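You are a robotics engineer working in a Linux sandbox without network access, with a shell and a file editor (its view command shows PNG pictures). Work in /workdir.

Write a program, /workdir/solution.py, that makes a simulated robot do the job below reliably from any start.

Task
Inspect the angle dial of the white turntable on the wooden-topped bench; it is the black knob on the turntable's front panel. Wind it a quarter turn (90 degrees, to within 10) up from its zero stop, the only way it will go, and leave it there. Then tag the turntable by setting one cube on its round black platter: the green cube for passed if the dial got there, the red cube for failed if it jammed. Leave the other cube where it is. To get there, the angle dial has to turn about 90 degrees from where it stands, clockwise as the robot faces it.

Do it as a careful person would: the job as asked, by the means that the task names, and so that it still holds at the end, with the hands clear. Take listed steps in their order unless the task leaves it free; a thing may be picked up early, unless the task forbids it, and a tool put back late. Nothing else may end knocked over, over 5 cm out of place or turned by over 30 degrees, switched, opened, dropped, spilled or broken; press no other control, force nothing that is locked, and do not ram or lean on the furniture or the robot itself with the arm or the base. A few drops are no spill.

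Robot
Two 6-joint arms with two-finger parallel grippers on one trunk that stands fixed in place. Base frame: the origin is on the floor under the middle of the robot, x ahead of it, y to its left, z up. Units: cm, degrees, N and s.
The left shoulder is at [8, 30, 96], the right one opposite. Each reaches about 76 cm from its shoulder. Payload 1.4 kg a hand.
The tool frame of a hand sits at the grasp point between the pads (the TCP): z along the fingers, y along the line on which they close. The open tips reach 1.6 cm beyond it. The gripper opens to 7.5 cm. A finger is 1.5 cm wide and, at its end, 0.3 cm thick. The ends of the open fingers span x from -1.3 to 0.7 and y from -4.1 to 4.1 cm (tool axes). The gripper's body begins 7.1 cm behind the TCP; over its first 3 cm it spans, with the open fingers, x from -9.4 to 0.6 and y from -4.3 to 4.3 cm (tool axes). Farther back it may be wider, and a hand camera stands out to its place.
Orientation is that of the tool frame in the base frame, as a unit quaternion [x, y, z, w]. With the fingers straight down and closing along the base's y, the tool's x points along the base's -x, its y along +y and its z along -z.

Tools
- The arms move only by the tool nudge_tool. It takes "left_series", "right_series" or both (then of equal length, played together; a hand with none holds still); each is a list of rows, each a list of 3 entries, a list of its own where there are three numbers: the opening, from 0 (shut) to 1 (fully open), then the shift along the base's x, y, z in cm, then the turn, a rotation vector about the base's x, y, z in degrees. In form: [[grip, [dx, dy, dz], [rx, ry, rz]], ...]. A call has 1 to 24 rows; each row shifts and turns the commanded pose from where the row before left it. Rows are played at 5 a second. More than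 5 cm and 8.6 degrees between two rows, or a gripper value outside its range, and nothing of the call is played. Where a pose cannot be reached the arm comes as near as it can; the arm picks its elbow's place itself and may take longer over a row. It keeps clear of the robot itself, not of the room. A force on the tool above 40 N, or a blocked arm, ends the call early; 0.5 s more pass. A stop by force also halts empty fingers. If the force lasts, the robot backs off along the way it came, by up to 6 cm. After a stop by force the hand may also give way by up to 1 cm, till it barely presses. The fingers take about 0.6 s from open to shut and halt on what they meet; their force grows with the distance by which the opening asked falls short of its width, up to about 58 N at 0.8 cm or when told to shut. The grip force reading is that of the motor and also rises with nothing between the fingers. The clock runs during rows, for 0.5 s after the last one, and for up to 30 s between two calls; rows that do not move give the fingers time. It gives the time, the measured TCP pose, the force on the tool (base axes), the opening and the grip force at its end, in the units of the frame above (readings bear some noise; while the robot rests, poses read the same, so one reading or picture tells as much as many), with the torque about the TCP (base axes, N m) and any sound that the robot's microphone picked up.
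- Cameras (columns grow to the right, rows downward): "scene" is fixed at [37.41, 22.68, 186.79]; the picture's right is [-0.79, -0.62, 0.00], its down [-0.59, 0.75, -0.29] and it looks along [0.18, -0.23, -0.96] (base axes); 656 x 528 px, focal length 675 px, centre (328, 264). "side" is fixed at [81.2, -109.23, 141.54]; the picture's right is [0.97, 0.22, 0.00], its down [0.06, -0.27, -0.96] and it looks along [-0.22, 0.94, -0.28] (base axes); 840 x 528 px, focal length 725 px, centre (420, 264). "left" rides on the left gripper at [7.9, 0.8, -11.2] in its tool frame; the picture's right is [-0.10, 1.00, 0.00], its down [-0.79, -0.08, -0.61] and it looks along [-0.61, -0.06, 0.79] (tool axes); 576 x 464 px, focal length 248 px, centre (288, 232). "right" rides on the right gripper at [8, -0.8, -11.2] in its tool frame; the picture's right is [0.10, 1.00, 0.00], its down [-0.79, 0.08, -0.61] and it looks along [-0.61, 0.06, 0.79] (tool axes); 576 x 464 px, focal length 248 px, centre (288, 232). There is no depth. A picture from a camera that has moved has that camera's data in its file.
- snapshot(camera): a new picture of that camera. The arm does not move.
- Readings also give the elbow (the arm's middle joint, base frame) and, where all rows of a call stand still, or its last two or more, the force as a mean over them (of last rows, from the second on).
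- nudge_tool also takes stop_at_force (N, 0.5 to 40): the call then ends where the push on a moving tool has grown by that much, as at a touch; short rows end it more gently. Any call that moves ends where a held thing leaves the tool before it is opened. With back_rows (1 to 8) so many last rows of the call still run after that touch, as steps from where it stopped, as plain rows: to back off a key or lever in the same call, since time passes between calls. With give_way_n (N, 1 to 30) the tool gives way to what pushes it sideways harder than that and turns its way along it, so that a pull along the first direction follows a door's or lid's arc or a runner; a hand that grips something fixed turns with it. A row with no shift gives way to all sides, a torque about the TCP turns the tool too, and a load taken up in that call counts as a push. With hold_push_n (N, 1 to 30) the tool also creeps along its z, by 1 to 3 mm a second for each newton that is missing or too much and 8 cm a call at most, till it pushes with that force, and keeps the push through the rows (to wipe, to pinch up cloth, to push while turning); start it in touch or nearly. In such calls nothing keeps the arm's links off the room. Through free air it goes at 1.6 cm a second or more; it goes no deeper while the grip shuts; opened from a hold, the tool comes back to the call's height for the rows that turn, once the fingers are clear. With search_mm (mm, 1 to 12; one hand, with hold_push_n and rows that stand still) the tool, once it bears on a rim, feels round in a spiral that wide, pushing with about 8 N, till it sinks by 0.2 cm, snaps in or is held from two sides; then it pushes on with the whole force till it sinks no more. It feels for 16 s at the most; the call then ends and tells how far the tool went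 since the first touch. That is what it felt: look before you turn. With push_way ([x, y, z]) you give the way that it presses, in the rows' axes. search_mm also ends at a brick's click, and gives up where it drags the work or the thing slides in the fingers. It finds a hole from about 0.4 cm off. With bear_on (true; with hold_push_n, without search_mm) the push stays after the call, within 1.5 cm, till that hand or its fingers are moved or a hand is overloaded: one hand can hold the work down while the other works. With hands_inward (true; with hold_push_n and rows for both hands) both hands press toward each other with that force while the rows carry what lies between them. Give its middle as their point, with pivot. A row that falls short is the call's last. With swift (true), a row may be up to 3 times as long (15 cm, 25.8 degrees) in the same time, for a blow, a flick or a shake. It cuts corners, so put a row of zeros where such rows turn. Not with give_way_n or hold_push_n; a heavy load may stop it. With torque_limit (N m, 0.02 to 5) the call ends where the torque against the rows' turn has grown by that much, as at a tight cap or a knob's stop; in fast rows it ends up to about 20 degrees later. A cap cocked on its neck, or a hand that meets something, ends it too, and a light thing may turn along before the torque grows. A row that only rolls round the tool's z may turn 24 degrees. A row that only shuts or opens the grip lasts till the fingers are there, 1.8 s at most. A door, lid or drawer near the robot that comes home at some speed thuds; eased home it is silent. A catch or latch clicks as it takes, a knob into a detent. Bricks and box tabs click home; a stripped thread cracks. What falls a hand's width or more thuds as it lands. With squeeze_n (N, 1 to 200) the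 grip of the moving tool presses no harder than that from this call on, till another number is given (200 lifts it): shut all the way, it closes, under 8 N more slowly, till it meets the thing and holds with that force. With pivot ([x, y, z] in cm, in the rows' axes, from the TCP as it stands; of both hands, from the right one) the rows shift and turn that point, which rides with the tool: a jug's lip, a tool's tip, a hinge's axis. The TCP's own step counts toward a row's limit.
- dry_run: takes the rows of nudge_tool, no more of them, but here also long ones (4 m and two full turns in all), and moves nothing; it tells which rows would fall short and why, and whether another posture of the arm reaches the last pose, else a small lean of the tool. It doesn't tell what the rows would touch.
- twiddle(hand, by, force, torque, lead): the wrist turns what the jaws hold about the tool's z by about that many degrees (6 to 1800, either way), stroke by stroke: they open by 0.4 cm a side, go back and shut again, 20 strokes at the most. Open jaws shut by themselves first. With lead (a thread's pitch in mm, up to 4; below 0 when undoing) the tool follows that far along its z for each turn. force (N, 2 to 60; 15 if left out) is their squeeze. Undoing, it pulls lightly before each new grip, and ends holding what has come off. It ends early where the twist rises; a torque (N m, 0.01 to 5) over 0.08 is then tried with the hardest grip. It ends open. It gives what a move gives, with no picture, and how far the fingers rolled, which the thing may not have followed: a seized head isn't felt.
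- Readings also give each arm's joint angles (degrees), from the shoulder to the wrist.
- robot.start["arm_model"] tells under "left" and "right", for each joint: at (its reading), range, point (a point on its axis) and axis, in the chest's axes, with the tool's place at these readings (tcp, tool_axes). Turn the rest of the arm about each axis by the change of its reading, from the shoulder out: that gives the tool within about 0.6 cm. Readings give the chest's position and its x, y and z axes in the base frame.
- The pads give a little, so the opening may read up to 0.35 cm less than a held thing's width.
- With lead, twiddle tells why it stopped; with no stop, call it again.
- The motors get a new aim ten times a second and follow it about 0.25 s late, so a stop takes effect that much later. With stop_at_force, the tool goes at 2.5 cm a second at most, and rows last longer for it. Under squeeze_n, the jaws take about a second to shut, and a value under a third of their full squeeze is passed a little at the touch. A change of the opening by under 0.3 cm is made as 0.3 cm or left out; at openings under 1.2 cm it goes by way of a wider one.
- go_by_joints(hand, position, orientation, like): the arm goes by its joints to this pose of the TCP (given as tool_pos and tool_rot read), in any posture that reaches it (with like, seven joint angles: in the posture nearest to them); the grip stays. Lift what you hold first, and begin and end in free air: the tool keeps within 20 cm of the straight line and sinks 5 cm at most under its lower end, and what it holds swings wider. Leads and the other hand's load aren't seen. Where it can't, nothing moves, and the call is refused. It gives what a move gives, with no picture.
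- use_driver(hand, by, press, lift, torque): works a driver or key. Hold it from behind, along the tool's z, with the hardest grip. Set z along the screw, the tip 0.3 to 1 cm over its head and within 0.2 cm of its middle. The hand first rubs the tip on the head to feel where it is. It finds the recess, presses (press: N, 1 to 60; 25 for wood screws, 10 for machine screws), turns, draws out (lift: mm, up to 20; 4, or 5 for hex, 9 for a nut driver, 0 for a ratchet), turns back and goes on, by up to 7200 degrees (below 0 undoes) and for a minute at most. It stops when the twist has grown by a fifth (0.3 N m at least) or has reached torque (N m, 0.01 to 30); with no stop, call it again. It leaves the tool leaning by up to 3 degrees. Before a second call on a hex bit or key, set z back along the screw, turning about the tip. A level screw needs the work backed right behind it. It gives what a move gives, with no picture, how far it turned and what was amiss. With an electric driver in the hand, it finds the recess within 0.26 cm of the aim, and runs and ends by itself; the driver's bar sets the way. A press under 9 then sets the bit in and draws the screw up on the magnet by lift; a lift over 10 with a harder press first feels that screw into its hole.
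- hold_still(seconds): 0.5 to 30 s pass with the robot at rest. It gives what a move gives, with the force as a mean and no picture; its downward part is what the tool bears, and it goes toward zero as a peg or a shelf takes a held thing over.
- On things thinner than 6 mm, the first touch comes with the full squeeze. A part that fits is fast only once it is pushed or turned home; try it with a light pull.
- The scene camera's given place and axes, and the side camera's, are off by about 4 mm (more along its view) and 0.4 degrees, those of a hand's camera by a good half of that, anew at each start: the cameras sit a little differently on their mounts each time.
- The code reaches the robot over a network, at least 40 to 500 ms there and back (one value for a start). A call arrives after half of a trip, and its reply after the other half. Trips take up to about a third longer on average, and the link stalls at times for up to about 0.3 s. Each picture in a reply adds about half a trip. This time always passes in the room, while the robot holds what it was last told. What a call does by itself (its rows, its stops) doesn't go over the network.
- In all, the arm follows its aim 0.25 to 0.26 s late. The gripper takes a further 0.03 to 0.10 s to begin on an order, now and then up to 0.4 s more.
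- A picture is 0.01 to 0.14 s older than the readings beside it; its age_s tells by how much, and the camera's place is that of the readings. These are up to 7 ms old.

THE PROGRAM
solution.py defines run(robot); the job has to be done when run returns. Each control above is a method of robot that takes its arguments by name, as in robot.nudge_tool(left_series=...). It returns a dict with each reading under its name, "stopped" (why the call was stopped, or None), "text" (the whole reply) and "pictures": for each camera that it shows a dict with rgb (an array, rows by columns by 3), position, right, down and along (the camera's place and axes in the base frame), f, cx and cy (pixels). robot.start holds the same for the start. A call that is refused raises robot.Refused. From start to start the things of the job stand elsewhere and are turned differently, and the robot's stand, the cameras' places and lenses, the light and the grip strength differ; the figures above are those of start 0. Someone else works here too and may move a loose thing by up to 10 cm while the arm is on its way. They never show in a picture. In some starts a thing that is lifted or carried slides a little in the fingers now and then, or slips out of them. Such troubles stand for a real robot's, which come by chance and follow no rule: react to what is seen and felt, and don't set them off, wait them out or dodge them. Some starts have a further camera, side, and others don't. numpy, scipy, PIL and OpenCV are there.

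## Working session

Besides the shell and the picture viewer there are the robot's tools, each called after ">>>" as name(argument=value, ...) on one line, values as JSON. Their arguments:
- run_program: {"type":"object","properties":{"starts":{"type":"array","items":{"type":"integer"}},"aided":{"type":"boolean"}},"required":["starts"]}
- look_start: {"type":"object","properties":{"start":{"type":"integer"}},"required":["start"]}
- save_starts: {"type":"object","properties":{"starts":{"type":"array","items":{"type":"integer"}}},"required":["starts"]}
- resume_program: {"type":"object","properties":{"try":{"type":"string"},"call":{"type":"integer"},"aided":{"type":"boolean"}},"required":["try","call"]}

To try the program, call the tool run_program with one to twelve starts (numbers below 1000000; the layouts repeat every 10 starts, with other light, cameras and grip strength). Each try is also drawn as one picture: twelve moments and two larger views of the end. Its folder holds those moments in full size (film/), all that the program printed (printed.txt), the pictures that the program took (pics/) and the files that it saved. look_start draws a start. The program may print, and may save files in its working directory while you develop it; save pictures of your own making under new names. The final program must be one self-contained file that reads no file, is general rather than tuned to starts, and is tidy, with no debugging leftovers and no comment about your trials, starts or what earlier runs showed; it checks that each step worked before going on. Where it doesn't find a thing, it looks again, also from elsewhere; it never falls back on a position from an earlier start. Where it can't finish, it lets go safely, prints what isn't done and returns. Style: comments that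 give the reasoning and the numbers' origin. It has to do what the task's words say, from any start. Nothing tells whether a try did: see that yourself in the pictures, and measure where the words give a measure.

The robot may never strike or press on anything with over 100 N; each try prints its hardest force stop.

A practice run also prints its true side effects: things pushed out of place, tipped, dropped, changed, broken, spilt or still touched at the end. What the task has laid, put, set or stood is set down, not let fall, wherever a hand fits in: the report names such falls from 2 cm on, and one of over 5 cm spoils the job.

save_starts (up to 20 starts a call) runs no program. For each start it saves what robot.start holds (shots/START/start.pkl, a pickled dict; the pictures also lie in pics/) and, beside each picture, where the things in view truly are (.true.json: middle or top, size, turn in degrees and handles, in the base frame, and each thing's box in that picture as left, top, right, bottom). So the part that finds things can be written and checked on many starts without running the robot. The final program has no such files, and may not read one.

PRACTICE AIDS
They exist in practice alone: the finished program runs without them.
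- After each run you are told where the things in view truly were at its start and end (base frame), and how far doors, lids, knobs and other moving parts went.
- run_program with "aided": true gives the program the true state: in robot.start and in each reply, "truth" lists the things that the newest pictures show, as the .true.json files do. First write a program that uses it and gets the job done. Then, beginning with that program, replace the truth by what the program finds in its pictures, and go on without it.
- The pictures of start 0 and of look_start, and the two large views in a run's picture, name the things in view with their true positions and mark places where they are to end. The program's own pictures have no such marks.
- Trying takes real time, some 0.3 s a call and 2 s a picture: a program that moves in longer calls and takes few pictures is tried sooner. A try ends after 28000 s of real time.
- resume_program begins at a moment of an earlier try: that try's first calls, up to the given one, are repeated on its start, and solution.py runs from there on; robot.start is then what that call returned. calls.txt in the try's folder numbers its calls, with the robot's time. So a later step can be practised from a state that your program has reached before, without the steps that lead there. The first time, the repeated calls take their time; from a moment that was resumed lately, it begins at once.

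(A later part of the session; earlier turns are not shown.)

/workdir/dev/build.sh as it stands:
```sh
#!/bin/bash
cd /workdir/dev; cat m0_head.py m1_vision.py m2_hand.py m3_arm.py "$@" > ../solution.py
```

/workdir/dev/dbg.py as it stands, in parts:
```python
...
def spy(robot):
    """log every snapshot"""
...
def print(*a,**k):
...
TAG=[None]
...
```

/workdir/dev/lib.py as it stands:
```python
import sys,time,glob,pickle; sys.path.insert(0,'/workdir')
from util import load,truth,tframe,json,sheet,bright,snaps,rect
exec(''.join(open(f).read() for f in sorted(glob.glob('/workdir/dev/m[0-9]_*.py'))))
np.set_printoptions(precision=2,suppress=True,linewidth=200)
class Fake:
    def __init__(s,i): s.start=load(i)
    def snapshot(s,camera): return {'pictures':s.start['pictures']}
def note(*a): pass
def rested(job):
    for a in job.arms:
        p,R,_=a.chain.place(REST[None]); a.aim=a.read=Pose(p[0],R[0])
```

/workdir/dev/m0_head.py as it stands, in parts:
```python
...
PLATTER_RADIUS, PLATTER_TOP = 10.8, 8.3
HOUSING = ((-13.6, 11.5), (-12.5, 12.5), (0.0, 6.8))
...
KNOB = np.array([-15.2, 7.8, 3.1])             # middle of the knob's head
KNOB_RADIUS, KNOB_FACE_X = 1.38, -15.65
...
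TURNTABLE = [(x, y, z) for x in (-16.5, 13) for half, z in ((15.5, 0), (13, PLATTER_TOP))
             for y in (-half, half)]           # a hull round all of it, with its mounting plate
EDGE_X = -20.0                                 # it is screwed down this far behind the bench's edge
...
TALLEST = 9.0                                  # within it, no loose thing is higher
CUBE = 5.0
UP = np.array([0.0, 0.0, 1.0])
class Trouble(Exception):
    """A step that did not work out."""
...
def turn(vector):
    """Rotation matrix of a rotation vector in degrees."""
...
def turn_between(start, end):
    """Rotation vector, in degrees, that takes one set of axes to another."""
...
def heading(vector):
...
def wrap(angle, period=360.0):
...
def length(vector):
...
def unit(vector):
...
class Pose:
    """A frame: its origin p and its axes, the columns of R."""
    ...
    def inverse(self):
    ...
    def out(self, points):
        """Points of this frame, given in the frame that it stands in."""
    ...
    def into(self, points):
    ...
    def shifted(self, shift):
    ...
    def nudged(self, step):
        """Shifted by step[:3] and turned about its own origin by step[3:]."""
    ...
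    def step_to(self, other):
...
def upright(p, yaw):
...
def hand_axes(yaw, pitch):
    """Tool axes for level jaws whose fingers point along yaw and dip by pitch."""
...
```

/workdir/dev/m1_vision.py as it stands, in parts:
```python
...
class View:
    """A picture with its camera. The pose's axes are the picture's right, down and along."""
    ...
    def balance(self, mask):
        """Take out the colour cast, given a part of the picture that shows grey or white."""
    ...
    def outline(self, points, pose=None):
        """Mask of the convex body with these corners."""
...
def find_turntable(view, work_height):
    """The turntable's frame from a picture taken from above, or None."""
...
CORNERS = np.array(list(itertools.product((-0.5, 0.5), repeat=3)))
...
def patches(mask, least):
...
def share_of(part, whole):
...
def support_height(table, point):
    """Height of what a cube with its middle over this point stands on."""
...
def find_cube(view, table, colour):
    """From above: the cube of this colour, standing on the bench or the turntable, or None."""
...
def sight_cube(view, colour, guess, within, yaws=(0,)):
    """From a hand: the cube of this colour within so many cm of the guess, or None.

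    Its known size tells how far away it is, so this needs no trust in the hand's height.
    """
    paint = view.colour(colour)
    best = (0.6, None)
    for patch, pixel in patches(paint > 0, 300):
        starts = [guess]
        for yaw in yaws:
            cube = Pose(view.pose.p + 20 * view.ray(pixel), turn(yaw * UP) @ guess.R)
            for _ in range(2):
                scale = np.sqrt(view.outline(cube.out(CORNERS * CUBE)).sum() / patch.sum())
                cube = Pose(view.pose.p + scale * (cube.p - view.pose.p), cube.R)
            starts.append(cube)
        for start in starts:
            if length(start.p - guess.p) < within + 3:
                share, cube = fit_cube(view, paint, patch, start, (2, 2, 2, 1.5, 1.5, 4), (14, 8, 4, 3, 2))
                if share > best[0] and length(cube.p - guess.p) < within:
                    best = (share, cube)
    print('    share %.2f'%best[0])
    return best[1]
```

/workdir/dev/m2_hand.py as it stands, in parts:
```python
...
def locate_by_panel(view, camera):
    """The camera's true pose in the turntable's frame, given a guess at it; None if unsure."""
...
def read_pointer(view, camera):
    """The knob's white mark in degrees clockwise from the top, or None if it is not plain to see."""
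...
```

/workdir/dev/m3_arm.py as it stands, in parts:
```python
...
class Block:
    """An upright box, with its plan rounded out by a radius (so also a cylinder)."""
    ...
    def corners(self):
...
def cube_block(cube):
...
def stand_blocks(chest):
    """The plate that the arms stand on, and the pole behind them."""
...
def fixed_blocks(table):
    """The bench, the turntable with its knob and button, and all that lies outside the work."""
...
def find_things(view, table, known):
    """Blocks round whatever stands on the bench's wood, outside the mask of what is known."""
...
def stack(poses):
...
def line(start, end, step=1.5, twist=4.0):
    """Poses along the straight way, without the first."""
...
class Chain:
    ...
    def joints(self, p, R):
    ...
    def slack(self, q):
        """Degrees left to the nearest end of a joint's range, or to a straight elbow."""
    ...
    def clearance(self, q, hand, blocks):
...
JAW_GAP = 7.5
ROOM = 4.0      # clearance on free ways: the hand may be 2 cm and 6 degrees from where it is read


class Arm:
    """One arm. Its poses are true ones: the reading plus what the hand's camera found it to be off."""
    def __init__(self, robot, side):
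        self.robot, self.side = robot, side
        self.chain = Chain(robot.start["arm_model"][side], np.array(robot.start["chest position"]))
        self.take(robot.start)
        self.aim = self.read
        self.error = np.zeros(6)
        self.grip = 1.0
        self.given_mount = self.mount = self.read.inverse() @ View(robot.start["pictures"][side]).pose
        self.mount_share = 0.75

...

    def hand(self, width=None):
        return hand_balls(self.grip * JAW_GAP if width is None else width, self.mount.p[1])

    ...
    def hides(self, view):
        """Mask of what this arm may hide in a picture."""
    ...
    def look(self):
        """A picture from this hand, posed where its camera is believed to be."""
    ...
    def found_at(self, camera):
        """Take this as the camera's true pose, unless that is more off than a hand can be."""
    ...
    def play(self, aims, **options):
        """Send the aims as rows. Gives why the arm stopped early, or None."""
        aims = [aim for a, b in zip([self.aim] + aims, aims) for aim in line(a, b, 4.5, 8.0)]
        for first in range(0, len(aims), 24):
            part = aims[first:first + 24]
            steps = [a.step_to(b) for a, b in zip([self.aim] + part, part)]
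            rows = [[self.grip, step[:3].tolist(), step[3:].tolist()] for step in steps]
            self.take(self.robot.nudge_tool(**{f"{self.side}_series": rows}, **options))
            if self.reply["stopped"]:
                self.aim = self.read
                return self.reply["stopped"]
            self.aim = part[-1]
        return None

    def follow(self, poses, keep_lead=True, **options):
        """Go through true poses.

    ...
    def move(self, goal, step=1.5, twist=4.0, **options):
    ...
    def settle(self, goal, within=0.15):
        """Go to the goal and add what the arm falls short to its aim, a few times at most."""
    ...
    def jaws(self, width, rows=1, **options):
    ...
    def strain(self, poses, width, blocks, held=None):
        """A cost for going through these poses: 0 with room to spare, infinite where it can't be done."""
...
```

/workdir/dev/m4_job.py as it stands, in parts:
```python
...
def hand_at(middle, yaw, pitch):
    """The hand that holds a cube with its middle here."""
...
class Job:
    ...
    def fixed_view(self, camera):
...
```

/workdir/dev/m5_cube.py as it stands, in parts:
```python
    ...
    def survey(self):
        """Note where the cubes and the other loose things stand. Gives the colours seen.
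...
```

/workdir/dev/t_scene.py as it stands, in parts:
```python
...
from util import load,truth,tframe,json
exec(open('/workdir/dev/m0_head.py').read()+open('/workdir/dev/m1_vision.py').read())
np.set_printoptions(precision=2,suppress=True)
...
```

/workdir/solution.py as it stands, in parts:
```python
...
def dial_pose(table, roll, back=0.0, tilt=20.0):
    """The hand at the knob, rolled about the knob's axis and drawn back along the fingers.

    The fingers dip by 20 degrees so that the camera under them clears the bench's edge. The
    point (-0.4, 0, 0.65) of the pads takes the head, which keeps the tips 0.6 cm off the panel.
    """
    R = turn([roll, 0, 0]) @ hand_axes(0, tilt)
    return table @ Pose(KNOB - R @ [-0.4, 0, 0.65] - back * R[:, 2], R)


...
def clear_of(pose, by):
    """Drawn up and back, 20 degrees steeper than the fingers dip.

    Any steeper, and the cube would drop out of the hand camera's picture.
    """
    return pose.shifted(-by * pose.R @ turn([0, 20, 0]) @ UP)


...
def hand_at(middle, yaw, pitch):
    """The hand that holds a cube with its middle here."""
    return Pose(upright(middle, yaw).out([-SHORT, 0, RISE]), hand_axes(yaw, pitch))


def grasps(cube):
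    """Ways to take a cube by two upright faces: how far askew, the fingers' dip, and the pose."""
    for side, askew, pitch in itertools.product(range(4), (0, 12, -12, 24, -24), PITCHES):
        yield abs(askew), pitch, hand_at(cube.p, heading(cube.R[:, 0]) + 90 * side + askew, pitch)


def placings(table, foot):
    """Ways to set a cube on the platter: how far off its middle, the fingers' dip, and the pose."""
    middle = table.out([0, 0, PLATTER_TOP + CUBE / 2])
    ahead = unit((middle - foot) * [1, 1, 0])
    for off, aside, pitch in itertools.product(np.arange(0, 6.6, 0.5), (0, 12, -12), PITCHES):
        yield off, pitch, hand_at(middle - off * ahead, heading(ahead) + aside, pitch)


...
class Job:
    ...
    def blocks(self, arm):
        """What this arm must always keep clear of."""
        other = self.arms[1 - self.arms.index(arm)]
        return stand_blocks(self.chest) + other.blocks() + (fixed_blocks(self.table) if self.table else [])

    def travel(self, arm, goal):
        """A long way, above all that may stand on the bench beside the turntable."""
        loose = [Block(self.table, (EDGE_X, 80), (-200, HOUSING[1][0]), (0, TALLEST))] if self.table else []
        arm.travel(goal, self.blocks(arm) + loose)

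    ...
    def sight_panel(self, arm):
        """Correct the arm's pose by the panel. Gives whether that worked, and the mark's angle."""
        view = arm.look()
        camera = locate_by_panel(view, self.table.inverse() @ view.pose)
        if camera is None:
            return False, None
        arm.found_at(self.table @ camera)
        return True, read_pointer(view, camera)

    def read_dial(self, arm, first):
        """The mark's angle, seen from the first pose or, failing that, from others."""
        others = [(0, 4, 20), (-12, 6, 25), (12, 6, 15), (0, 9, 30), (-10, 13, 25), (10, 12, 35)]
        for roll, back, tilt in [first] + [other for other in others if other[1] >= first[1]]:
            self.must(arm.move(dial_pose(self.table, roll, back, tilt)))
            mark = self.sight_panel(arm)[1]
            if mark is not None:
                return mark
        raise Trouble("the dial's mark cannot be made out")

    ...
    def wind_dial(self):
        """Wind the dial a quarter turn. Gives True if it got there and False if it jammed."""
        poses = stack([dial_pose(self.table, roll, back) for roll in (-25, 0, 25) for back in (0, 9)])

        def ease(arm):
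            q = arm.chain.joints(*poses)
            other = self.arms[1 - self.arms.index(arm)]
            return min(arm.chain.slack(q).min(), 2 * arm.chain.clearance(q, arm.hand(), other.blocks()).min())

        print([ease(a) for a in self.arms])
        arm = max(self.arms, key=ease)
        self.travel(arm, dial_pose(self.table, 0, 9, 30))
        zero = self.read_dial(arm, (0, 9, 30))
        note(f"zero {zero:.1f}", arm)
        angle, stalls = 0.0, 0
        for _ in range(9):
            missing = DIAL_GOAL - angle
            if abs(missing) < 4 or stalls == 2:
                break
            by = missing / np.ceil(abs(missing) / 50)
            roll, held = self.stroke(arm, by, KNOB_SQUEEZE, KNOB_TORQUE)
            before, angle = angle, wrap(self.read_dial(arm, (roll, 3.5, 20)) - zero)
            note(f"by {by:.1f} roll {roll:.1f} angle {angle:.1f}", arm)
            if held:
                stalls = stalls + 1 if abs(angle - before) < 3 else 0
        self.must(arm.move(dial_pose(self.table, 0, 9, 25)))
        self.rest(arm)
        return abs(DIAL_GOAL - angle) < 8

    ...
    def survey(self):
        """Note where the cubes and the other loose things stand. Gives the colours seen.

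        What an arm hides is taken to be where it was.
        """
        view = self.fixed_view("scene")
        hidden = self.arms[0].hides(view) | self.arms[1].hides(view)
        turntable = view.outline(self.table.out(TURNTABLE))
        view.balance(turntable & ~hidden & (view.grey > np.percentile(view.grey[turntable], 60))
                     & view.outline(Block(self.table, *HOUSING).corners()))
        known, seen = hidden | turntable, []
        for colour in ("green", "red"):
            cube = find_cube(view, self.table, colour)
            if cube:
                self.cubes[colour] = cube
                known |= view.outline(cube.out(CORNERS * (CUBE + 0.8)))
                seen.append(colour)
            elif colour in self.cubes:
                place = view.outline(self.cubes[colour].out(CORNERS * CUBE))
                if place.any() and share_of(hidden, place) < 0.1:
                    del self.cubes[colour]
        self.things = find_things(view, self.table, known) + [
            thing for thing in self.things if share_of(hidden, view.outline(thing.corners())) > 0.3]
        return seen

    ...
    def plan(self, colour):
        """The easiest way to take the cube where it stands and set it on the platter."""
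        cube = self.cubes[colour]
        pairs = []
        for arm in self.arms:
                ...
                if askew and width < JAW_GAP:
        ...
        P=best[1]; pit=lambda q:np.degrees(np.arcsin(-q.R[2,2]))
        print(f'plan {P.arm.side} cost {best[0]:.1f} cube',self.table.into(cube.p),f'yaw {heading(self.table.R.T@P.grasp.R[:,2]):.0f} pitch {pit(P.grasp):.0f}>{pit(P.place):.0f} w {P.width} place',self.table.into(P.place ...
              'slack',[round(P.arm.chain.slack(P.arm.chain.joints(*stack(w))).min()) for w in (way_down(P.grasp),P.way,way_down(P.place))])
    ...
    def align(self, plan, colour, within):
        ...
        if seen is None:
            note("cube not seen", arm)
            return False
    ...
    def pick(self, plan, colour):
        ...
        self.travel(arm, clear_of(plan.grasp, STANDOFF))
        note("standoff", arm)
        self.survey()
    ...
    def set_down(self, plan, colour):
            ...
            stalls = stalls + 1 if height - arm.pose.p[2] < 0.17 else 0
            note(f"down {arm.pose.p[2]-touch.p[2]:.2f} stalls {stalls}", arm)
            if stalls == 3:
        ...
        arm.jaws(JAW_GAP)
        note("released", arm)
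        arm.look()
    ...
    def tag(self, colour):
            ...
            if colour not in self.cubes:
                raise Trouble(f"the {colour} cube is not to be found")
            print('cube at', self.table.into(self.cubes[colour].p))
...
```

View /workdir/v/a.png

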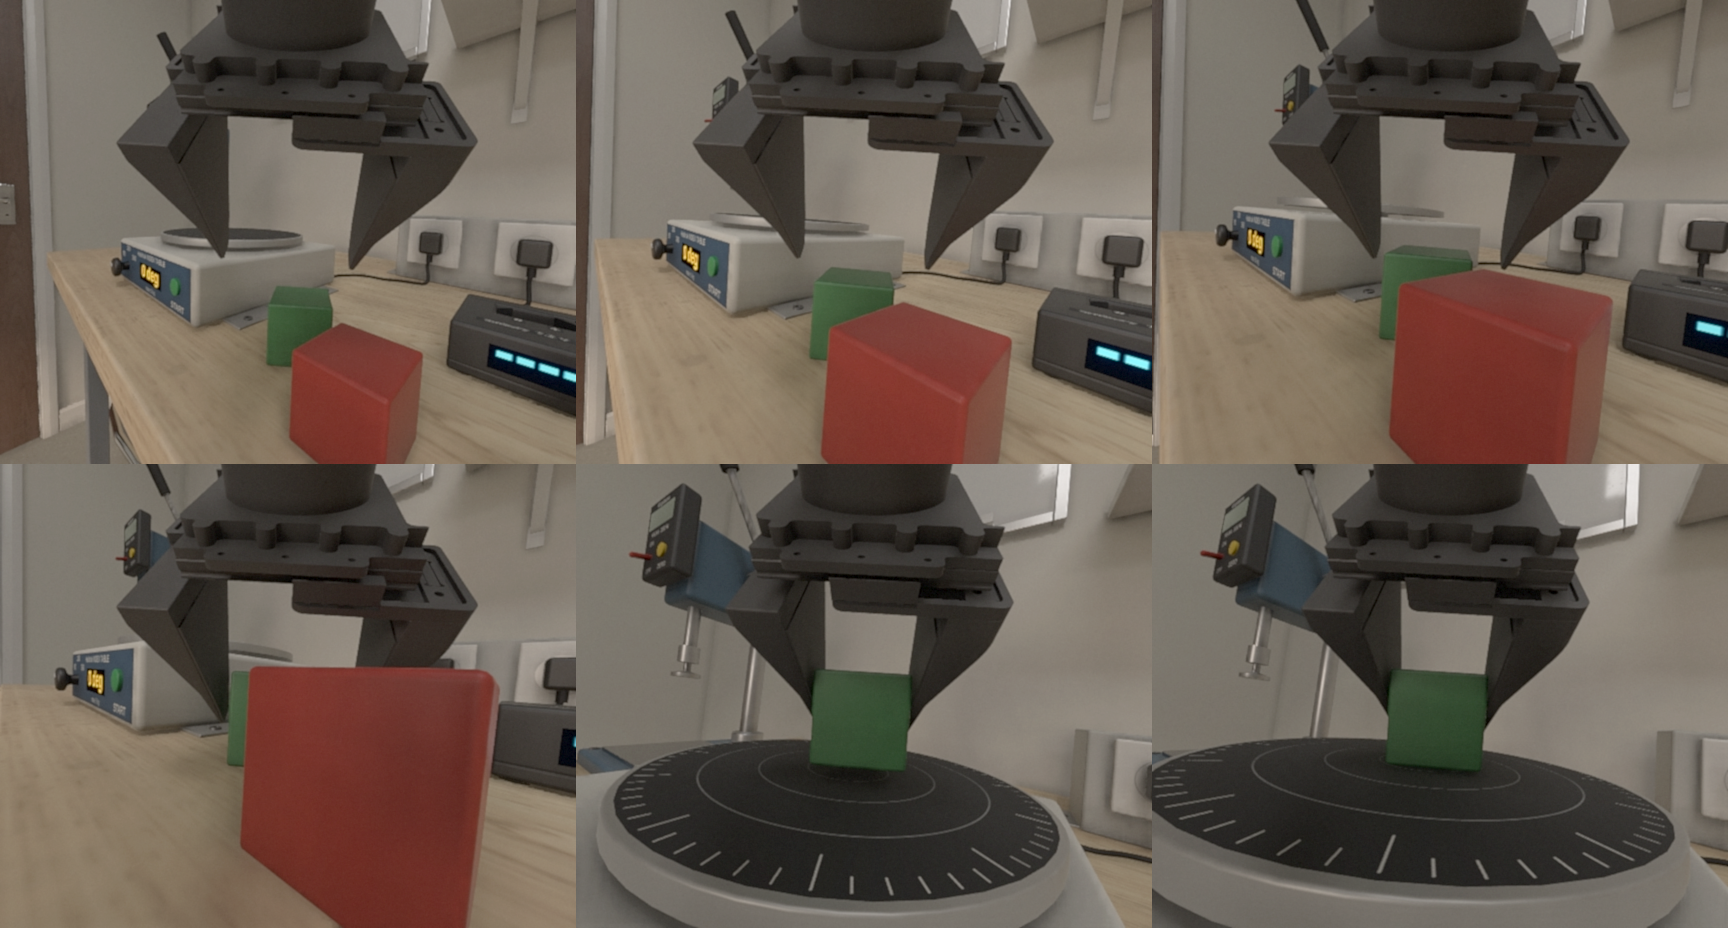

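```bash
cd /workdir && cat > dev/t_place.py <<'E'
exec(open('/workdir/dev/lib.py').read())
for i in map(int,sys.argv[1:]):
    job=Job(Fake(i)); job.table=find_turntable(job.fixed_view('scene'),96.); job.survey(); rested(job)
    print(i,job.table.p)
    for arm in job.arms:
        blocks=job.blocks(arm)
        middle=job.table.out([0,0,PLATTER_TOP+CUBE/2]); ahead=unit((middle-arm.chain.foot)*[1,1,0])
        for off in np.arange(0,6.1,1):
            row=[]
            for pitch in range(4,45,4):
                best=None
                for aside in (0,12,-12,24,-24):
                    pose=hand_at(middle-off*ahead,heading(ahead)+aside,pitch)
                    q=arm.chain.joints(*stack([pose])); hand=arm.hand(7.5); hand[:,3]+=0.05*np.minimum(length(hand[:,:3]),15)
                    r=(arm.chain.slack(q)[0],arm.chain.clearance(q,hand,blocks)[0])
                    if best is None or min(r[0]/15,r[1])>min(best[0]/15,best[1]): best=r
                row.append('%3.0f/%4.1f'%best)
            print(arm.side[0],off,' '.join(row))
E
python3 dev/t_place.py 0 6 7
```

```text
0 [75.84  6.15 90.4 ]
l 0.0  22/-2.5   7/-2.0  -4/-0.2  -3/-0.1  -7/ 1.9 -13/ 5.6 -20/ 5.8 -27/ 5.9 -35/ 6.0 -44/ 6.0 -53/ 6.1
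l 1.0  31/-1.5  23/-1.0   4/-0.6  -5/ 1.7  -3/ 0.5  -9/ 4.4 -16/ 5.8 -23/ 5.9 -31/ 6.0 -39/ 6.1 -48/ 6.2
l 2.0  38/-0.6  32/-0.1  22/ 0.3  25/ 0.5  13/ 0.0  -5/ 3.0 -11/ 5.1 -19/ 6.0 -26/ 6.1 -34/ 6.2 -43/ 6.2
l 3.0  44/ 0.4  39/ 0.9  31/ 1.3  33/ 1.4  21/ 1.8  -0/ 1.7  -7/ 3.8 -14/ 5.6 -22/ 6.1 -30/ 6.2 -38/ 6.3
l 4.0  50/ 1.3  45/ 1.8  38/ 2.0  30/ 1.9  30/ 1.8  20/ 1.7  -3/ 2.6 -10/ 4.5 -17/ 6.2 -25/ 6.3 -34/ 6.3
l 5.0  55/ 1.6  50/ 2.1  44/ 2.0  37/ 1.9  40/ 1.8  30/ 1.7  12/ 1.7  -6/ 3.3 -13/ 5.2 -21/ 6.3 -29/ 6.4
l 6.0  57/ 1.6  55/ 2.1  56/ 2.0  50/ 1.9  46/ 1.8  37/ 1.7  24/ 1.7  -2/ 2.1  -9/ 4.0 -17/ 6.4 -25/ 6.4
r 0.0 -11/ 0.4 -13/ 1.3 -17/ 4.6 -23/ 5.1 -29/ 5.3 -35/ 5.4 -43/ 5.5 -51/ 5.6 -59/ 5.7 -68/ 5.8 -77/ 5.9
r 1.0  -6/-0.4  -8/-0.1 -13/ 3.0 -18/ 5.1 -24/ 5.3 -31/ 5.4 -38/ 5.6 -46/ 5.7 -54/ 5.8 -63/ 5.9 -72/ 5.9
r 2.0  -8/ 1.6  -6/ 0.9  -8/ 1.5 -14/ 4.9 -19/ 5.3 -26/ 5.5 -33/ 5.6 -41/ 5.7 -49/ 5.8 -58/ 5.9 -67/ 6.0
r 3.0  -4/ 1.2  -1/ 0.5  -4/ 0.5  -9/ 3.5 -15/ 5.4 -21/ 5.5 -28/ 5.7 -36/ 5.8 -44/ 5.9 -53/ 5.9 -62/ 6.0
r 4.0   8/ 1.0  18/ 0.8  -2/ 1.8  -5/ 2.3 -11/ 5.2 -17/ 5.6 -24/ 5.7 -31/ 5.8 -39/ 5.9 -48/ 6.0 -57/ 6.1
r 5.0  24/ 1.6  29/ 1.4  17/ 1.9  -1/ 1.5  -6/ 3.9 -12/ 5.6 -19/ 5.8 -27/ 5.9 -35/ 6.0 -43/ 6.1 -52/ 6.1
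r 6.0  32/ 1.6  36/ 2.1  28/ 2.0  21/ 1.9  -2/ 2.5  -8/ 4.3 -15/ 5.8 -22/ 5.9 -30/ 6.0 -38/ 6.1 -47/ 6.2
6 [74.88 -4.49 90.24]
l 0.0 -10/ 0.5  -7/-0.2 -10/ 1.0 -15/ 4.5 -21/ 5.3 -28/ 5.5 -35/ 5.6 -42/ 5.7 -51/ 5.8 -59/ 5.9 -69/ 5.9
l 1.0  -5/-0.1  -9/ 1.9  -5/-0.5 -11/ 2.9 -17/ 5.4 -23/ 5.5 -30/ 5.6 -38/ 5.8 -46/ 5.8 -54/ 5.9 -63/ 6.0
l 2.0  -1/-0.5  -5/ 1.2  -3/ 0.3  -6/ 1.4 -12/ 5.1 -18/ 5.6 -25/ 5.7 -33/ 5.8 -41/ 5.9 -49/ 6.0 -58/ 6.0
l 3.0  19/ 0.2  -1/ 0.8  -5/ 2.6  -2/ 0.3  -8/ 3.7 -14/ 5.6 -21/ 5.7 -28/ 5.9 -36/ 5.9 -45/ 6.0 -53/ 6.1
l 4.0  29/ 1.1  21/ 1.4  -1/ 1.9   5/ 0.7  -3/ 2.4 -10/ 4.8 -16/ 5.8 -24/ 5.9 -32/ 6.0 -40/ 6.1 -49/ 6.1
l 5.0  37/ 1.3  30/ 1.6  20/ 2.0  22/ 1.4   9/ 1.5  -5/ 3.5 -12/ 5.3 -19/ 6.0 -27/ 6.1 -35/ 6.1 -44/ 6.2
l 6.0  43/ 1.6  38/ 2.0  30/ 2.0  31/ 1.9  24/ 1.8  -1/ 2.1  -8/ 4.1 -15/ 6.0 -23/ 6.1 -31/ 6.2 -39/ 6.2
r 0.0  26/-2.5  15/-2.0  -3/-0.7  -8/ 2.2  -5/ 1.1 -12/ 5.0 -18/ 5.8 -26/ 5.9 -34/ 6.0 -42/ 6.0 -51/ 6.1
r 1.0  34/-1.5  27/-1.0  14/-0.6  -3/ 1.0  -3/ 1.3  -7/ 3.5 -14/ 5.8 -21/ 5.9 -29/ 6.0 -37/ 6.1 -46/ 6.2
r 2.0  41/-0.6  35/-0.1  26/ 0.3  10/ 0.7  12/ 0.8  -3/ 2.1 -10/ 4.6 -17/ 6.0 -24/ 6.1 -33/ 6.2 -41/ 6.2
r 3.0  46/ 0.4  41/ 0.8  34/ 1.3  24/ 1.6  25/ 1.7  11/ 1.4  -5/ 3.3 -13/ 5.2 -20/ 6.1 -28/ 6.2 -36/ 6.3
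r 4.0  52/ 1.3  47/ 1.8  41/ 2.0  42/ 1.9  33/ 1.8  25/ 1.7  -1/ 2.1  -8/ 4.0 -16/ 5.9 -24/ 6.3 -32/ 6.3
r 5.0  56/ 1.6  59/ 2.1  54/ 2.0  47/ 1.9  30/ 1.8  33/ 1.7  18/ 1.7  -4/ 2.8 -11/ 4.7 -19/ 6.3 -27/ 6.4
r 6.0  60/ 1.6  63/ 2.1  60/ 2.0  45/ 1.9  45/ 1.8  39/ 1.7  28/ 1.7  -0/ 1.6  -7/ 3.6 -15/ 5.9 -23/ 6.4
7 [64.08  6.19 90.29]
l 0.0  56/-2.5  56/-2.0  57/-1.5  58/-1.2  59/-0.6  53/ 0.2  46/ 1.1  36/ 1.6  33/ 1.5  21/ 1.5  -4/ 2.4
l 1.0  55/-1.6  56/-1.1  57/-0.6  58/-0.3  59/ 0.2  58/ 0.9  50/ 1.7  51/ 1.6  42/ 1.5  27/ 1.5   5/ 1.4
l 2.0  54/-0.6  56/-0.1  57/ 0.3  58/ 0.7  59/ 1.1  60/ 1.7  61/ 1.7  47/ 1.6  47/ 1.5  37/ 1.5  22/ 1.4
l 3.0  53/ 0.3  56/ 0.8  56/ 1.2  57/ 1.6  59/ 1.8  71/ 1.7  64/ 1.7  58/ 1.6  52/ 1.5  32/ 1.5  27/ 1.4
l 4.0  52/ 1.2  56/ 1.7  56/ 2.0  57/ 1.9  73/ 1.8  74/ 1.7  70/ 1.7  63/ 1.6  54/ 1.5  39/ 1.5  26/ 1.4
l 5.0  51/ 1.6  55/ 2.1  56/ 2.0  57/ 1.9  58/ 1.8  79/ 1.7  73/ 1.7  67/ 1.6  58/ 1.5  50/ 1.5  40/ 1.4
l 6.0  50/ 1.6  55/ 2.1  56/ 2.0  72/ 1.9  75/ 1.8  73/ 1.7  61/ 1.7  70/ 1.6  62/ 1.5  49/ 1.5  47/ 1.4
r 0.0  56/-2.7  52/-2.2  46/-1.7  39/-1.4  30/-0.8  14/ 0.1  11/ 0.7  -4/ 2.8 -11/ 4.7 -19/ 6.3 -27/ 6.4
r 1.0  56/-1.8  57/-1.3  51/-0.9  45/-0.5  37/-0.0  26/ 0.7  24/ 1.0  -0/ 1.6  -7/ 3.6 -15/ 5.4 -23/ 6.4
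r 2.0  56/-1.0  57/-0.5  56/-0.0  50/ 0.3  43/ 0.8  34/ 1.4  32/ 1.5  21/ 1.6  -3/ 2.4 -11/ 4.4 -19/ 6.1
r 3.0  56/-0.1  57/ 0.4  57/ 0.8  55/ 1.2  48/ 1.6  40/ 1.7  39/ 1.7  27/ 1.6  10/ 1.5  -7/ 3.3 -14/ 5.1
r 4.0  56/ 0.8  57/ 1.3  57/ 1.7  58/ 1.9  53/ 1.8  53/ 1.7  44/ 1.7  34/ 1.6  23/ 1.5  -3/ 2.2 -10/ 4.1
r 5.0  56/ 1.6  56/ 2.1  57/ 2.0  69/ 1.9  57/ 1.8  50/ 1.7  42/ 1.7  32/ 1.6  28/ 1.5  12/ 1.5  -6/ 3.1
r 6.0  56/ 1.6  56/ 2.1  69/ 2.0  72/ 1.9  59/ 1.8  61/ 1.7  56/ 1.7  46/ 1.6  26/ 1.5  24/ 1.5  -2/ 2.0
```

```bash
cd /workdir && cp -r dev dev_bak2 && python3 - <<'E'
import re
p='dev/m3_arm.py'; s=open(p).read()
s=s.replace('''            self.aim = part[-1]
        return None
''','''            self.aim = part[-1]
            if length(self.aim.p - self.read.p) > LAG:
                return "it is held back"
        return None
''')
s=s.replace('''ROOM = 4.0      # clearance on free ways: the hand may be 2 cm and 6 degrees from where it is read
''','''ROOM = 4.0      # clearance on free ways: the hand may be 2 cm and 6 degrees from where it is read
LAG = 3.5       # a free arm rests within 1.5 cm of its aim; at 3 to 7 N a cm, more is still short of a force stop
''')
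open(p,'w').write(s)
p='dev/m1_vision.py'; s=open(p).read()
s=s.replace("    print('    share %.2f'%best[0])\n","")
open(p,'w').write(s)
E
cat > dev/m4_job.py <<'E'


# ---------------------------------------------------------------- poses for the job

# Drawn back over its own base, an arm is out of the other's way and hides little of the bench.
REST = np.array([0.0, -25.0, 118.0, 70.0, 0.0, 0.0])

DIAL_GOAL, DIAL_TOLERANCE = 90.0, 10.0
KNOB_GAP = 4.2         # 0.7 cm of play on either side of the knob
# Squeeze (N) and torque limit (N m) of a light turn and of a firm one. A dial that stands both
# is jammed. The firm one is still about a third of what fingers can put on a knob of this size.
EFFORTS = ((10.0, 0.2), (20.0, 0.3))


def dial_pose(table, roll, back=0.0, tilt=20.0):
    """The hand at the knob, rolled about the knob's axis and drawn back along the fingers.

    The fingers dip by 20 degrees so that the camera under them clears the bench's edge. The
    point (-0.4, 0, 0.65) of the pads takes the head, which keeps the tips 0.6 cm off the panel.
    """
    R = turn([roll, 0, 0]) @ hand_axes(0, tilt)
    return table @ Pose(KNOB - R @ [-0.4, 0, 0.65] - back * R[:, 2], R)


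# The TCP takes the cube a little short of its middle and above it. The fingertips still pass
# the middle, but the hand reaches farther and its camera hangs higher.
SHORT, RISE = 0.8, 0.7
STANDOFF = 10.0
CLEAR = 4.2            # of a carried cube over the platter; a stretched arm sags by up to 1.7 cm unread
CUBE_SQUEEZE = 30.0
PITCHES = range(12, 61, 4)

Plan = collections.namedtuple("Plan", "arm colour cube width grasp top hover place")


def clear_of(pose, by):
    """Drawn up and back, 20 degrees steeper than the fingers dip.

    Any steeper, and the cube would drop out of the hand camera's picture.
    """
    return pose.shifted(-by * pose.R @ turn([0, 20, 0]) @ UP)


def way_down(pose):
    return [clear_of(pose, by) for by in np.linspace(STANDOFF, 0, 5)]


def hand_at(middle, yaw, pitch):
    """The hand that holds a cube with its middle here."""
    return Pose(upright(middle, yaw).out([-SHORT, 0, RISE]), hand_axes(yaw, pitch))


def grasps(cube):
    """Ways to take a cube by two upright faces: how far askew, the fingers' dip, and the pose."""
    for side, askew, pitch in itertools.product(range(4), (0, 12, -12, 24, -24), PITCHES):
        yield abs(askew), pitch, hand_at(cube.p, heading(cube.R[:, 0]) + 90 * side + askew, pitch)


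def placings(table, foot):
    """Ways to set a cube on the platter: how far off its middle, the fingers' dip, and the pose."""
    middle = table.out([0, 0, PLATTER_TOP + CUBE / 2])
    ahead = unit((middle - foot) * [1, 1, 0])
    for off, aside, pitch in itertools.product(np.arange(0, 6.6, 0.5), (0, 12, -12), PITCHES):
        yield off, pitch, hand_at(middle - off * ahead, heading(ahead) + aside, pitch)


def in_jaws(hand, cube):
    """The cube in the tool's frame, once the jaws have turned it square to themselves."""
    return hand.inverse() @ upright(cube.p, heading(hand.R[:, 1]))


def at_level(hand, held, z):
    """The hand raised or lowered until the lowest corner of what it holds is at this height."""
    return hand.shifted((z - (hand @ held).out(CORNERS * CUBE)[:, 2].min()) * UP)


def way_up(grasp, top):
    lifted = grasp.shifted(2.0 * UP)
    return line(grasp, lifted, 0.7) + line(lifted, top)


def carries(table, grasp, held, place):
    """Pairs of poses to carry a cube by: up at the platter's level beside it, and over its place.

    The first ones rise inward, so that a cube that slips does not fall off the bench's edge.
    """
    level = table.p[2] + PLATTER_TOP + CLEAR
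    hover = at_level(place.shifted(-unit(place.R[:, 2] * [1, 1, 0])), held, level)
    inward = np.clip(EDGE_X + 9 - table.into(grasp.p)[0], 0, 5) * table.R[:, 0]
    back = -4 * unit(grasp.R[:, 2] * [1, 1, 0])
    for shift, share in itertools.product((inward, 0, back), (0.3, 0.8)):
        top = grasp.nudged(share * np.r_[0, 0, 0, turn_between(grasp.R, place.R)]).shifted(shift)
        yield at_level(top, held, level), hover


def moved(old, new):
    return length(new.p - old.p) > 1.0 or abs(wrap(heading(new.R[:, 0]) - heading(old.R[:, 0]), 90)) > 6


def on_platter(table, cube):
    """Whether the cube stands on the platter with all four corners, and 0.5 cm to spare."""
    return length(table.into(cube.p)[:2]) < PLATTER_RADIUS - CUBE / np.sqrt(2) - 0.5


def must(stopped):
    if stopped:
        raise Trouble(f"the arm did not get through its move: {stopped}")


# ---------------------------------------------------------------- the job

class Job:
    def __init__(self, robot):
        self.robot = robot
        self.chest = np.array(robot.start["chest position"], float)
        self.arms = [Arm(robot, side) for side in ("left", "right")]
        self.table = None
        self.cubes, self.things = {}, []
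        self.failed_grasps = []

    def other(self, arm):
        return self.arms[1 - self.arms.index(arm)]

    def blocks(self, arm):
        """What this arm must always keep clear of."""
        return stand_blocks(self.chest) + self.other(arm).blocks() + (fixed_blocks(self.table) if self.table else [])

    def travel(self, arm, goal):
        """A long way, above all that may stand on the bench beside the turntable."""
        loose = [Block(self.table, (EDGE_X, 80), (-200, HOUSING[1][0]), (0, TALLEST))] if self.table else []
        arm.travel(goal, self.blocks(arm) + loose + [cube_block(cube) for cube in self.cubes.values()])

    def rest(self, arm):
        self.travel(arm, REST)
        arm.error = np.zeros(6)

    def fixed_view(self, camera):
        return View(self.robot.snapshot(camera=camera)["pictures"][camera])

    def find_turntable(self):
        self.table = find_turntable(View(self.robot.start["pictures"]["scene"]), self.chest[2])
        for arm in self.arms:
            self.rest(arm)
        self.table = find_turntable(self.fixed_view("scene"), self.chest[2]) or self.table

    # ------------------------------------------------------------ the dial

    def sight_panel(self, arm):
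        """Correct the arm's pose by the panel. Gives whether that worked, and the mark's angle."""
        view = arm.look()
        camera = locate_by_panel(view, self.table.inverse() @ view.pose)
        if camera is None or not arm.found_at(self.table @ camera):
            return False, None
        return True, read_pointer(view, camera)

    def read_dial(self, arm, first):
        """The mark's angle, once the views from two poses agree on it."""
        others = [(0, 5, 22), (-12, 7, 25), (12, 7, 18), (0, 10, 30), (-10, 13, 25), (10, 12, 35)]
        marks, located = [], False
        for roll, back, tilt in [first] + others:
            if located or back >= first[1]:        # no nearer until the hand knows where it is
                must(arm.move(dial_pose(self.table, roll, back, tilt)))
                seen, mark = self.sight_panel(arm)
                located |= seen
                note(f"mark {mark}", arm)
                if mark is not None:
                    for other in marks:
                        if abs(wrap(mark - other)) < 4:
                            return other + wrap(mark - other) / 2
                    marks.append(mark)
        raise Trouble("the dial's mark cannot be made out")

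    def stroke(self, arm, by, squeeze, torque):
        """Take the knob, turn it by that much or till it resists, and let go.

        Gives whether the fingers had the knob.
        """
        arm.grip = KNOB_GAP / JAW_GAP
        for back, step in ((3.0, 1.5), (0.0, 0.8)):
            goal = dial_pose(self.table, -by / 2, back)
            if arm.move(goal, step):
                return False
            self.sight_panel(arm)
            if arm.settle(goal):
                return False
        held = abs(arm.jaws(0, squeeze_n=squeeze) - 2 * KNOB_RADIUS) < 0.4
        note("shut", arm)
        if held:
            rolls = np.linspace(-by / 2, by / 2, 2 + int(abs(by) / 2.0))[1:]
            arm.follow([dial_pose(self.table, roll) for roll in rolls], torque_limit=torque)
            note("turned", arm)
        arm.jaws(KNOB_GAP)
        note("opened", arm)
        return held

    def wind_dial(self):
        """Wind the dial a quarter turn. Gives True if it got there and False if it jammed."""
        poses = stack([dial_pose(self.table, roll, back) for roll in (-25, 0, 25) for back in (0, 9)])

        def ease(arm):
            q = arm.chain.joints(*poses)
            return min(arm.chain.slack(q).min(), 2 * arm.chain.clearance(q, arm.hand(), self.other(arm).blocks()).min())

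        arm = max(self.arms, key=ease)
        self.travel(arm, dial_pose(self.table, 0, 9, 30))
        zero = self.read_dial(arm, (0, 9, 30))
        note(f"zero {zero:.1f}", arm)
        angle, stalls = 0.0, 0
        for _ in range(10):
            # Strokes of up to 50 degrees keep the camera, which swings under the knob, off the bench.
            missing = DIAL_GOAL - angle
            held = self.stroke(arm, missing / np.ceil(abs(missing) / 50), *EFFORTS[stalls])
            across = self.table.R.T @ arm.pose.R[:, 1]
            before, angle = angle, wrap(self.read_dial(arm, (heading(across[1:]), 3.5, 20)) - zero)
            note(f"angle {angle:.1f}", arm)
            stalls += held and abs(angle - before) < 3
            if abs(DIAL_GOAL - angle) < 4 or stalls == len(EFFORTS):
                break
        must(arm.move(dial_pose(self.table, 0, 9, 25)))
        self.rest(arm)
        if abs(DIAL_GOAL - angle) < DIAL_TOLERANCE:
            return True
        if stalls < len(EFFORTS):
            raise Trouble(f"the dial stands at {angle:.0f} degrees, as the fingers keep missing it")
        return False
E
cat > dev/m5_cube.py <<'E'

    # ------------------------------------------------------------ the cube

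    def survey(self):
        """Note where the cubes and the other loose things stand. Gives the colours seen.

        What is not seen, or what an arm hides, is taken to be where it was.
        """
        view = self.fixed_view("scene")
        hidden = self.arms[0].hides(view) | self.arms[1].hides(view)
        turntable = view.outline(self.table.out(TURNTABLE))
        view.balance(turntable & ~hidden & (view.grey > np.percentile(view.grey[turntable], 60))
                     & view.outline(Block(self.table, *HOUSING).corners()))
        known, seen = hidden | turntable, []
        for colour in ("green", "red"):
            cube = find_cube(view, self.table, colour)
            if cube:
                self.cubes[colour] = cube
                known |= view.outline(cube.out(CORNERS * (CUBE + 0.8)))
                seen.append(colour)
        self.things = find_things(view, self.table, known) + [
            thing for thing in self.things if share_of(hidden, view.outline(thing.corners())) > 0.3]
        print('    survey', seen, {k: (self.table.into(c.p), round(heading(c.R[:, 0]))) for k, c in self.cubes.items()}, len(self.things))
        return seen

    def locate(self, colour):
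        if colour not in self.survey() and colour not in self.survey():
            raise Trouble(f"the {colour} cube is not to be found")
        return self.cubes[colour]

    def surroundings(self, arm, colour):
        others = [cube_block(cube) for name, cube in self.cubes.items() if name != colour]
        return self.blocks(arm) + self.things + others

    def plan(self, colour):
        """The easiest way to take the cube where it stands and set it on the platter, or None."""
        cube = self.cubes[colour]
        pairs = []
        for arm in self.arms:
            blocks = self.surroundings(arm, colour)
            places = [(arm.strain(way_down(pose), JAW_GAP, blocks) + 0.5 * off ** 2, pitch, pose)
                      for off, pitch, pose in placings(self.table, arm.chain.foot)]
            for (askew, pitch, pose), width in itertools.product(grasps(cube), (JAW_GAP, CUBE + 1.4)):
                if askew and width < JAW_GAP:
                    continue
                cost = arm.strain(way_down(pose), width, blocks) + 0.8 * askew + 3 * (JAW_GAP - width)
                cost += 12 * sum(length(pose.p - failed.p) < 1.0 and length(turn_between(pose.R, failed.R)) < 10
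                                 for failed in self.failed_grasps)
                # The cube tips by what the fingers' dip changes between the two; it rights itself
                # from 45 degrees, and from 24 its middle sinks by less than a centimetre.
                pairs += [(cost + other + 0.03 * (pitch - dip) ** 2 + 0.003 * (pitch - 40) ** 2, arm, width, pose, place)
                          for other, dip, place in places if cost + other < np.inf and abs(pitch - dip) <= 24]
        least, best = np.inf, None
        for cost, arm, width, grasp, place in sorted(pairs, key=lambda pair: pair[0])[:150]:
            held = in_jaws(grasp, cube)
            for top, hover in carries(self.table, grasp, held, place):
                if cost < least:
                    way = way_up(grasp, top)[3:] + line(top, hover)
                    total = cost + arm.strain(way, CUBE, self.surroundings(arm, colour), held)
                    if total < least:
                        least, best = total, Plan(arm, colour, cube, width, grasp, top, hover, place)
        if best:
            P=best; pit=lambda q:np.degrees(np.arcsin(-q.R[2,2]))
            print(f'plan {P.arm.side} cost {least:.1f} cube',self.table.into(cube.p),f'yaw {heading(self.table.R.T@P.grasp.R[:,2]):.0f} pitch {pit(P.grasp):.0f}>{pit(P.place):.0f} w {P.width} place',self.table.into(P.place.p),
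              'slack',[round(P.arm.chain.slack(P.arm.chain.joints(*stack(w))).min()) for w in (way_down(P.grasp),way_up(P.grasp,P.top)+line(P.top,P.hover),way_down(P.place))])
        return best

    def align(self, plan, within):
        """Correct the arm's pose by the cube. Gives whether that worked."""
        arm = plan.arm
        view = arm.look()
        seen = sight_cube(view, plan.colour, plan.cube, within)
        if seen and arm.found_at(plan.cube @ seen.inverse() @ view.pose):
            note("aligned", arm)
            return True
        note("cube not seen", arm)
        # The bench's edge or the other cube may hide too much of it for a fit. What does show
        # must then lie where the cube is due.
        due = view.outline(plan.cube.out(CORNERS * (CUBE + 2.0)))
        for patch, _ in patches(view.colour(plan.colour) > 0, 1000):
            if share_of(due, patch) < 0.8 and (due & patch).any():
                raise Trouble("the cube is not where it was seen from above")
        return False

    def pick(self, plan):
        arm = plan.arm
        self.travel(arm, clear_of(plan.grasp, STANDOFF))
        note("standoff", arm)
        # Someone may have moved a cube while the arm was on its way.
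        before = dict(self.cubes)
        confirmed = plan.colour in self.survey()
        if any(moved(before[colour], self.cubes[colour]) for colour in before):
            raise Trouble("a cube has been moved")
        if not self.align(plan, 4.5):
            raise Trouble("the hand does not see the cube where it was")
        if not confirmed and not self.failed_grasps and length(arm.error[:2]) > 2.2:
            raise Trouble("the cube seems to have been moved")       # a hand is hardly that far off sideways
        arm.grip = plan.width / JAW_GAP
        for by, step in ((5.0, 1.0), (2.5, 1.0), (0.0, 0.8)):
            must(arm.move(clear_of(plan.grasp, by), step))
            self.align(plan, 1.5)
        must(arm.settle(plan.grasp, 0.25))
        width = arm.jaws(0, squeeze_n=CUBE_SQUEEZE)
        note("gripped", arm)
        if abs(width - CUBE) > 0.6:
            raise Trouble("the fingers did not get the cube by two faces")
        arm.held = in_jaws(arm.pose, plan.cube)

    def check_hold(self, plan):
        """See that the fingers still have the cube, and how it sits in them now."""
        arm = plan.arm
        if not arm.holding():
            raise Trouble("the cube has slipped out")
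        seen = sight_cube(arm.look(), plan.colour, arm.pose @ arm.held, 3.0)
        if seen:
            print('    in hand', arm.held.step_to(arm.pose.inverse() @ seen))
            arm.held = arm.pose.inverse() @ seen
        note("carry", arm)

    def carry(self, plan):
        """Lift the cube and take it over the platter, in legs short enough to notice a snag."""
        arm, level = plan.arm, self.table.p[2] + PLATTER_TOP + CLEAR
        must(arm.follow(way_up(plan.grasp, plan.top), keep_lead=False))
        for stop in [plan.top] + line(plan.top, plan.hover, 9.0, 30.0):
            self.check_hold(plan)
            must(arm.move(at_level(stop, arm.held, level)))
        self.check_hold(plan)

    def set_down(self, plan, hand):
        """Lower the cube onto what is under it with the hand at this pose, and let go."""
        arm = plan.arm
        spot = hand.p + SHORT * unit(hand.R[:, 2] * [1, 1, 0])
        hand = hand.shifted((spot - (hand @ arm.held).p) * [1, 1, 0])
        touch = at_level(hand, arm.held, support_height(self.table, spot))
        must(arm.move(touch.shifted(3.0 * UP)))
        must(arm.move(touch.shifted(1.4 * UP), 0.5))
        # Friction drowns the force of so light a touch. It shows in that the hand stops sinking:
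        # the joints can stick for two steps of 0.5 cm, but not for three.
        stalls = 0
        for _ in range(14):
            height = arm.pose.p[2]
            must(arm.play([arm.aim.shifted(-0.5 * UP)]))
            stalls = stalls + 1 if height - arm.pose.p[2] < 0.17 else 0
            note(f"down {arm.pose.p[2]-touch.p[2]:.2f} stalls {stalls}", arm)
            if stalls == 3:
                break
        else:
            raise Trouble("the cube meets nothing to stand on")
        arm.play([arm.aim.shifted(0.8 * UP)])        # takes off most of the pressure
        note("eased", arm)
        self.cubes[plan.colour] = arm.pose @ arm.held
        arm.jaws(JAW_GAP)
        note("released", arm)

    def withdraw(self, plan):
        """Get the hand clear. A cube that it still holds is first set down where it came from."""
        arm = plan.arm
        if arm.holding():
            try:
                if arm.pose.p[2] > plan.top.p[2] - 5 - CLEAR:
                    arm.move(arm.pose.shifted(max(plan.top.p[2] - arm.pose.p[2], 0) * UP))
                    must(arm.move(plan.top))
                self.set_down(plan, plan.grasp)
            except Trouble:
                if arm.holding():
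                    raise
        arm.jaws(JAW_GAP)
        arm.move(clear_of(arm.pose, STANDOFF), 1.0)
        self.rest(arm)

    def tag(self, colour):
        """Set the cube of this colour on the platter."""
        placed = False
        for attempt in itertools.count():
            there = on_platter(self.table, self.locate(colour))
            # A cube that slipped out and fell onto the platter is set down anew where a hand can reach it.
            plan = None if there and placed or attempt == 6 else self.plan(colour)
            if plan is None:
                if there:
                    return
                raise Trouble(f"the {colour} cube cannot be taken to the platter from where it is")
            try:
                self.pick(plan)
                self.carry(plan)
                self.set_down(plan, plan.place)
                placed = True
            except Trouble as trouble:
                print(f"Starting over with the cube, as {trouble}.")
                self.failed_grasps.append(plan.grasp)
                placed = False
            self.withdraw(plan)
E
python3 - <<'E'
p='/workdir/dev/m3_arm.py'; s=open(p).read()
s=s.replace('''        self.grip = 1.0
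''','''        self.grip = 1.0
        self.held = None        # a cube's pose in the tool's frame
''')
s=s.replace('''    def hand(self, width=None):''','''    def holding(self):
        if self.grip > 0 or self.width < CUBE - 1.0:
            self.held = None
        return self.held is not None

    def hand(self, width=None):''')
open(p,'w').write(s)
E
cat > dev/e6.py <<'E'

def run(robot):
    job=Job(spy(robot))
    job.find_turntable()
    job.survey()
    passed=job.wind_dial()
    print('passed',passed)
    TAG[0]=1
    job.tag('green' if passed else 'red')
E
cat > dev/t_plan.py <<'E'
exec(open('/workdir/dev/lib.py').read())
for i in map(int,sys.argv[1:]):
    job=Job(Fake(i)); job.table=find_turntable(job.fixed_view('scene'),96.); _p=print; print=lambda *a,**k:None; job.survey(); print=_p; rested(job)
    for c in job.cubes:
        t0=time.time(); print(i,c,end=' ')
        if job.plan(c) is None: print('NONE')
print(time.time()-t0)
E
nproc; for i in 0 1 2 3 4 5 6 7 8 9; do python3 dev/t_plan.py $i > /tmp/p$i.txt 2>&1 & done; wait; cat /tmp/p?.txt
```

```text
2
0 green plan right cost 38.8 cube [-12.79 -17.02   2.5 ] yaw 20 pitch 12>12 w 6.4 place [-6.09 -3.03 11.5 ] slack [50, 27, 32]
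0 red plan right cost 20.6 cube [-16.07 -31.87   2.5 ] yaw -0 pitch 12>12 w 7.5 place [-6.09 -3.03 11.5 ] slack [36, 27, 32]
6.39682412147522
1 green plan right cost 0.0 cube [ -7.9 -22.4   2.5] yaw -24 pitch 40>40 w 7.5 place [-0.75 -0.27 11.5 ] slack [50, 51, 45]
1 red plan right cost 0.0 cube [-12.51 -35.27   2.5 ] yaw 0 pitch 40>40 w 7.5 place [-0.75 -0.27 11.5 ] slack [51, 46, 45]
6.653770208358765
2 green plan right cost 22.6 cube [ -8.36 -18.84   2.5 ] yaw 45 pitch 36>32 w 7.5 place [-2.46 -1.33 11.5 ] slack [54, 28, 37]
2 red plan right cost 1.6 cube [-12.74 -27.94   2.5 ] yaw 0 pitch 28>28 w 7.5 place [-2.09 -0.94 11.5 ] slack [42, 34, 42]
5.378026723861694
3 green plan right cost 24.5 cube [-12.71 -22.22   2.5 ] yaw -3 pitch 12>12 w 7.5 place [-4.77 -2.27 11.5 ] slack [47, 23, 28]
3 red plan right cost 14.9 cube [-16.31 -31.84   2.5 ] yaw -1 pitch 12>12 w 7.5 place [-4.77 -2.27 11.5 ] slack [32, 23, 28]
7.089475870132446
4 green plan right cost 2.4 cube [ -8.37 -21.33   2.5 ] yaw 39 pitch 40>32 w 7.5 place [-1.58 -0.86 11.5 ] slack [58, 28, 38]
4 red plan right cost 0.7 cube [-12.81 -28.97   2.5 ] yaw -0 pitch 32>32 w 7.5 place [-1.58 -0.86 11.5 ] slack [45, 29, 38]
5.651281118392944
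5 green plan right cost 5.7 cube [ -7.37 -19.99   2.5 ] yaw 53 pitch 56>48 w 7.5 place [-0.7  -0.38 11.5 ] slack [22, 35, 29]
5 red plan right cost 0.0 cube [-16.18 -31.95   2.5 ] yaw 0 pitch 44>44 w 7.5 place [-0.7  -0.38 11.5 ] slack [31, 33, 38]
6.420219659805298
6 green plan right cost 6.2 cube [-10.01 -22.13   2.5 ] yaw -21 pitch 20>16 w 7.5 place [-3.6  -1.17 11.5 ] slack [53, 30, 36]
6 red plan right cost 6.2 cube [-12.8  -37.83   2.5 ] yaw -0 pitch 20>16 w 7.5 place [-3.6  -1.17 11.5 ] slack [56, 30, 36]
5.195509433746338
7 green plan left cost 0.2 cube [-12.45 -22.2    2.5 ] yaw -12 pitch 32>32 w 7.5 place [-0.65  0.46 11.5 ] slack [31, 26, 44]
7 red plan right cost 4.3 cube [-16.96 -31.85   2.5 ] yaw -1 pitch 28>28 w 7.5 place [-2.9  -1.55 11.5 ] slack [35, 27, 36]
6.971893548965454
8 green plan left cost 7.3 cube [-12.54 -21.94   2.5 ] yaw -20 pitch 12>16 w 7.5 place [-3.64  1.04 11.5 ] slack [38, 31, 37]
8 red plan right cost 20.2 cube [-15.01 -31.89   2.5 ] yaw -0 pitch 16>12 w 7.5 place [-6.   -3.19 11.5 ] slack [41, 31, 35]
6.35627555847168
9 green plan right cost 23.0 cube [-10.87 -23.33   2.5 ] yaw -37 pitch 24>12 w 6.4 place [-5.23 -2.47 11.5 ] slack [30, 24, 31]
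9 red plan right cost 16.3 cube [-13.11 -34.31   2.5 ] yaw -1 pitch 12>12 w 7.5 place [-5.23 -2.47 11.5 ] slack [40, 25, 31]
6.352915287017822
```

```bash
cd /workdir && dev/build.sh m4_job.py m5_cube.py dbg.py e6.py && python3 -c "import ast;ast.parse(open('solution.py').read())"
```

```text
(no output)
```

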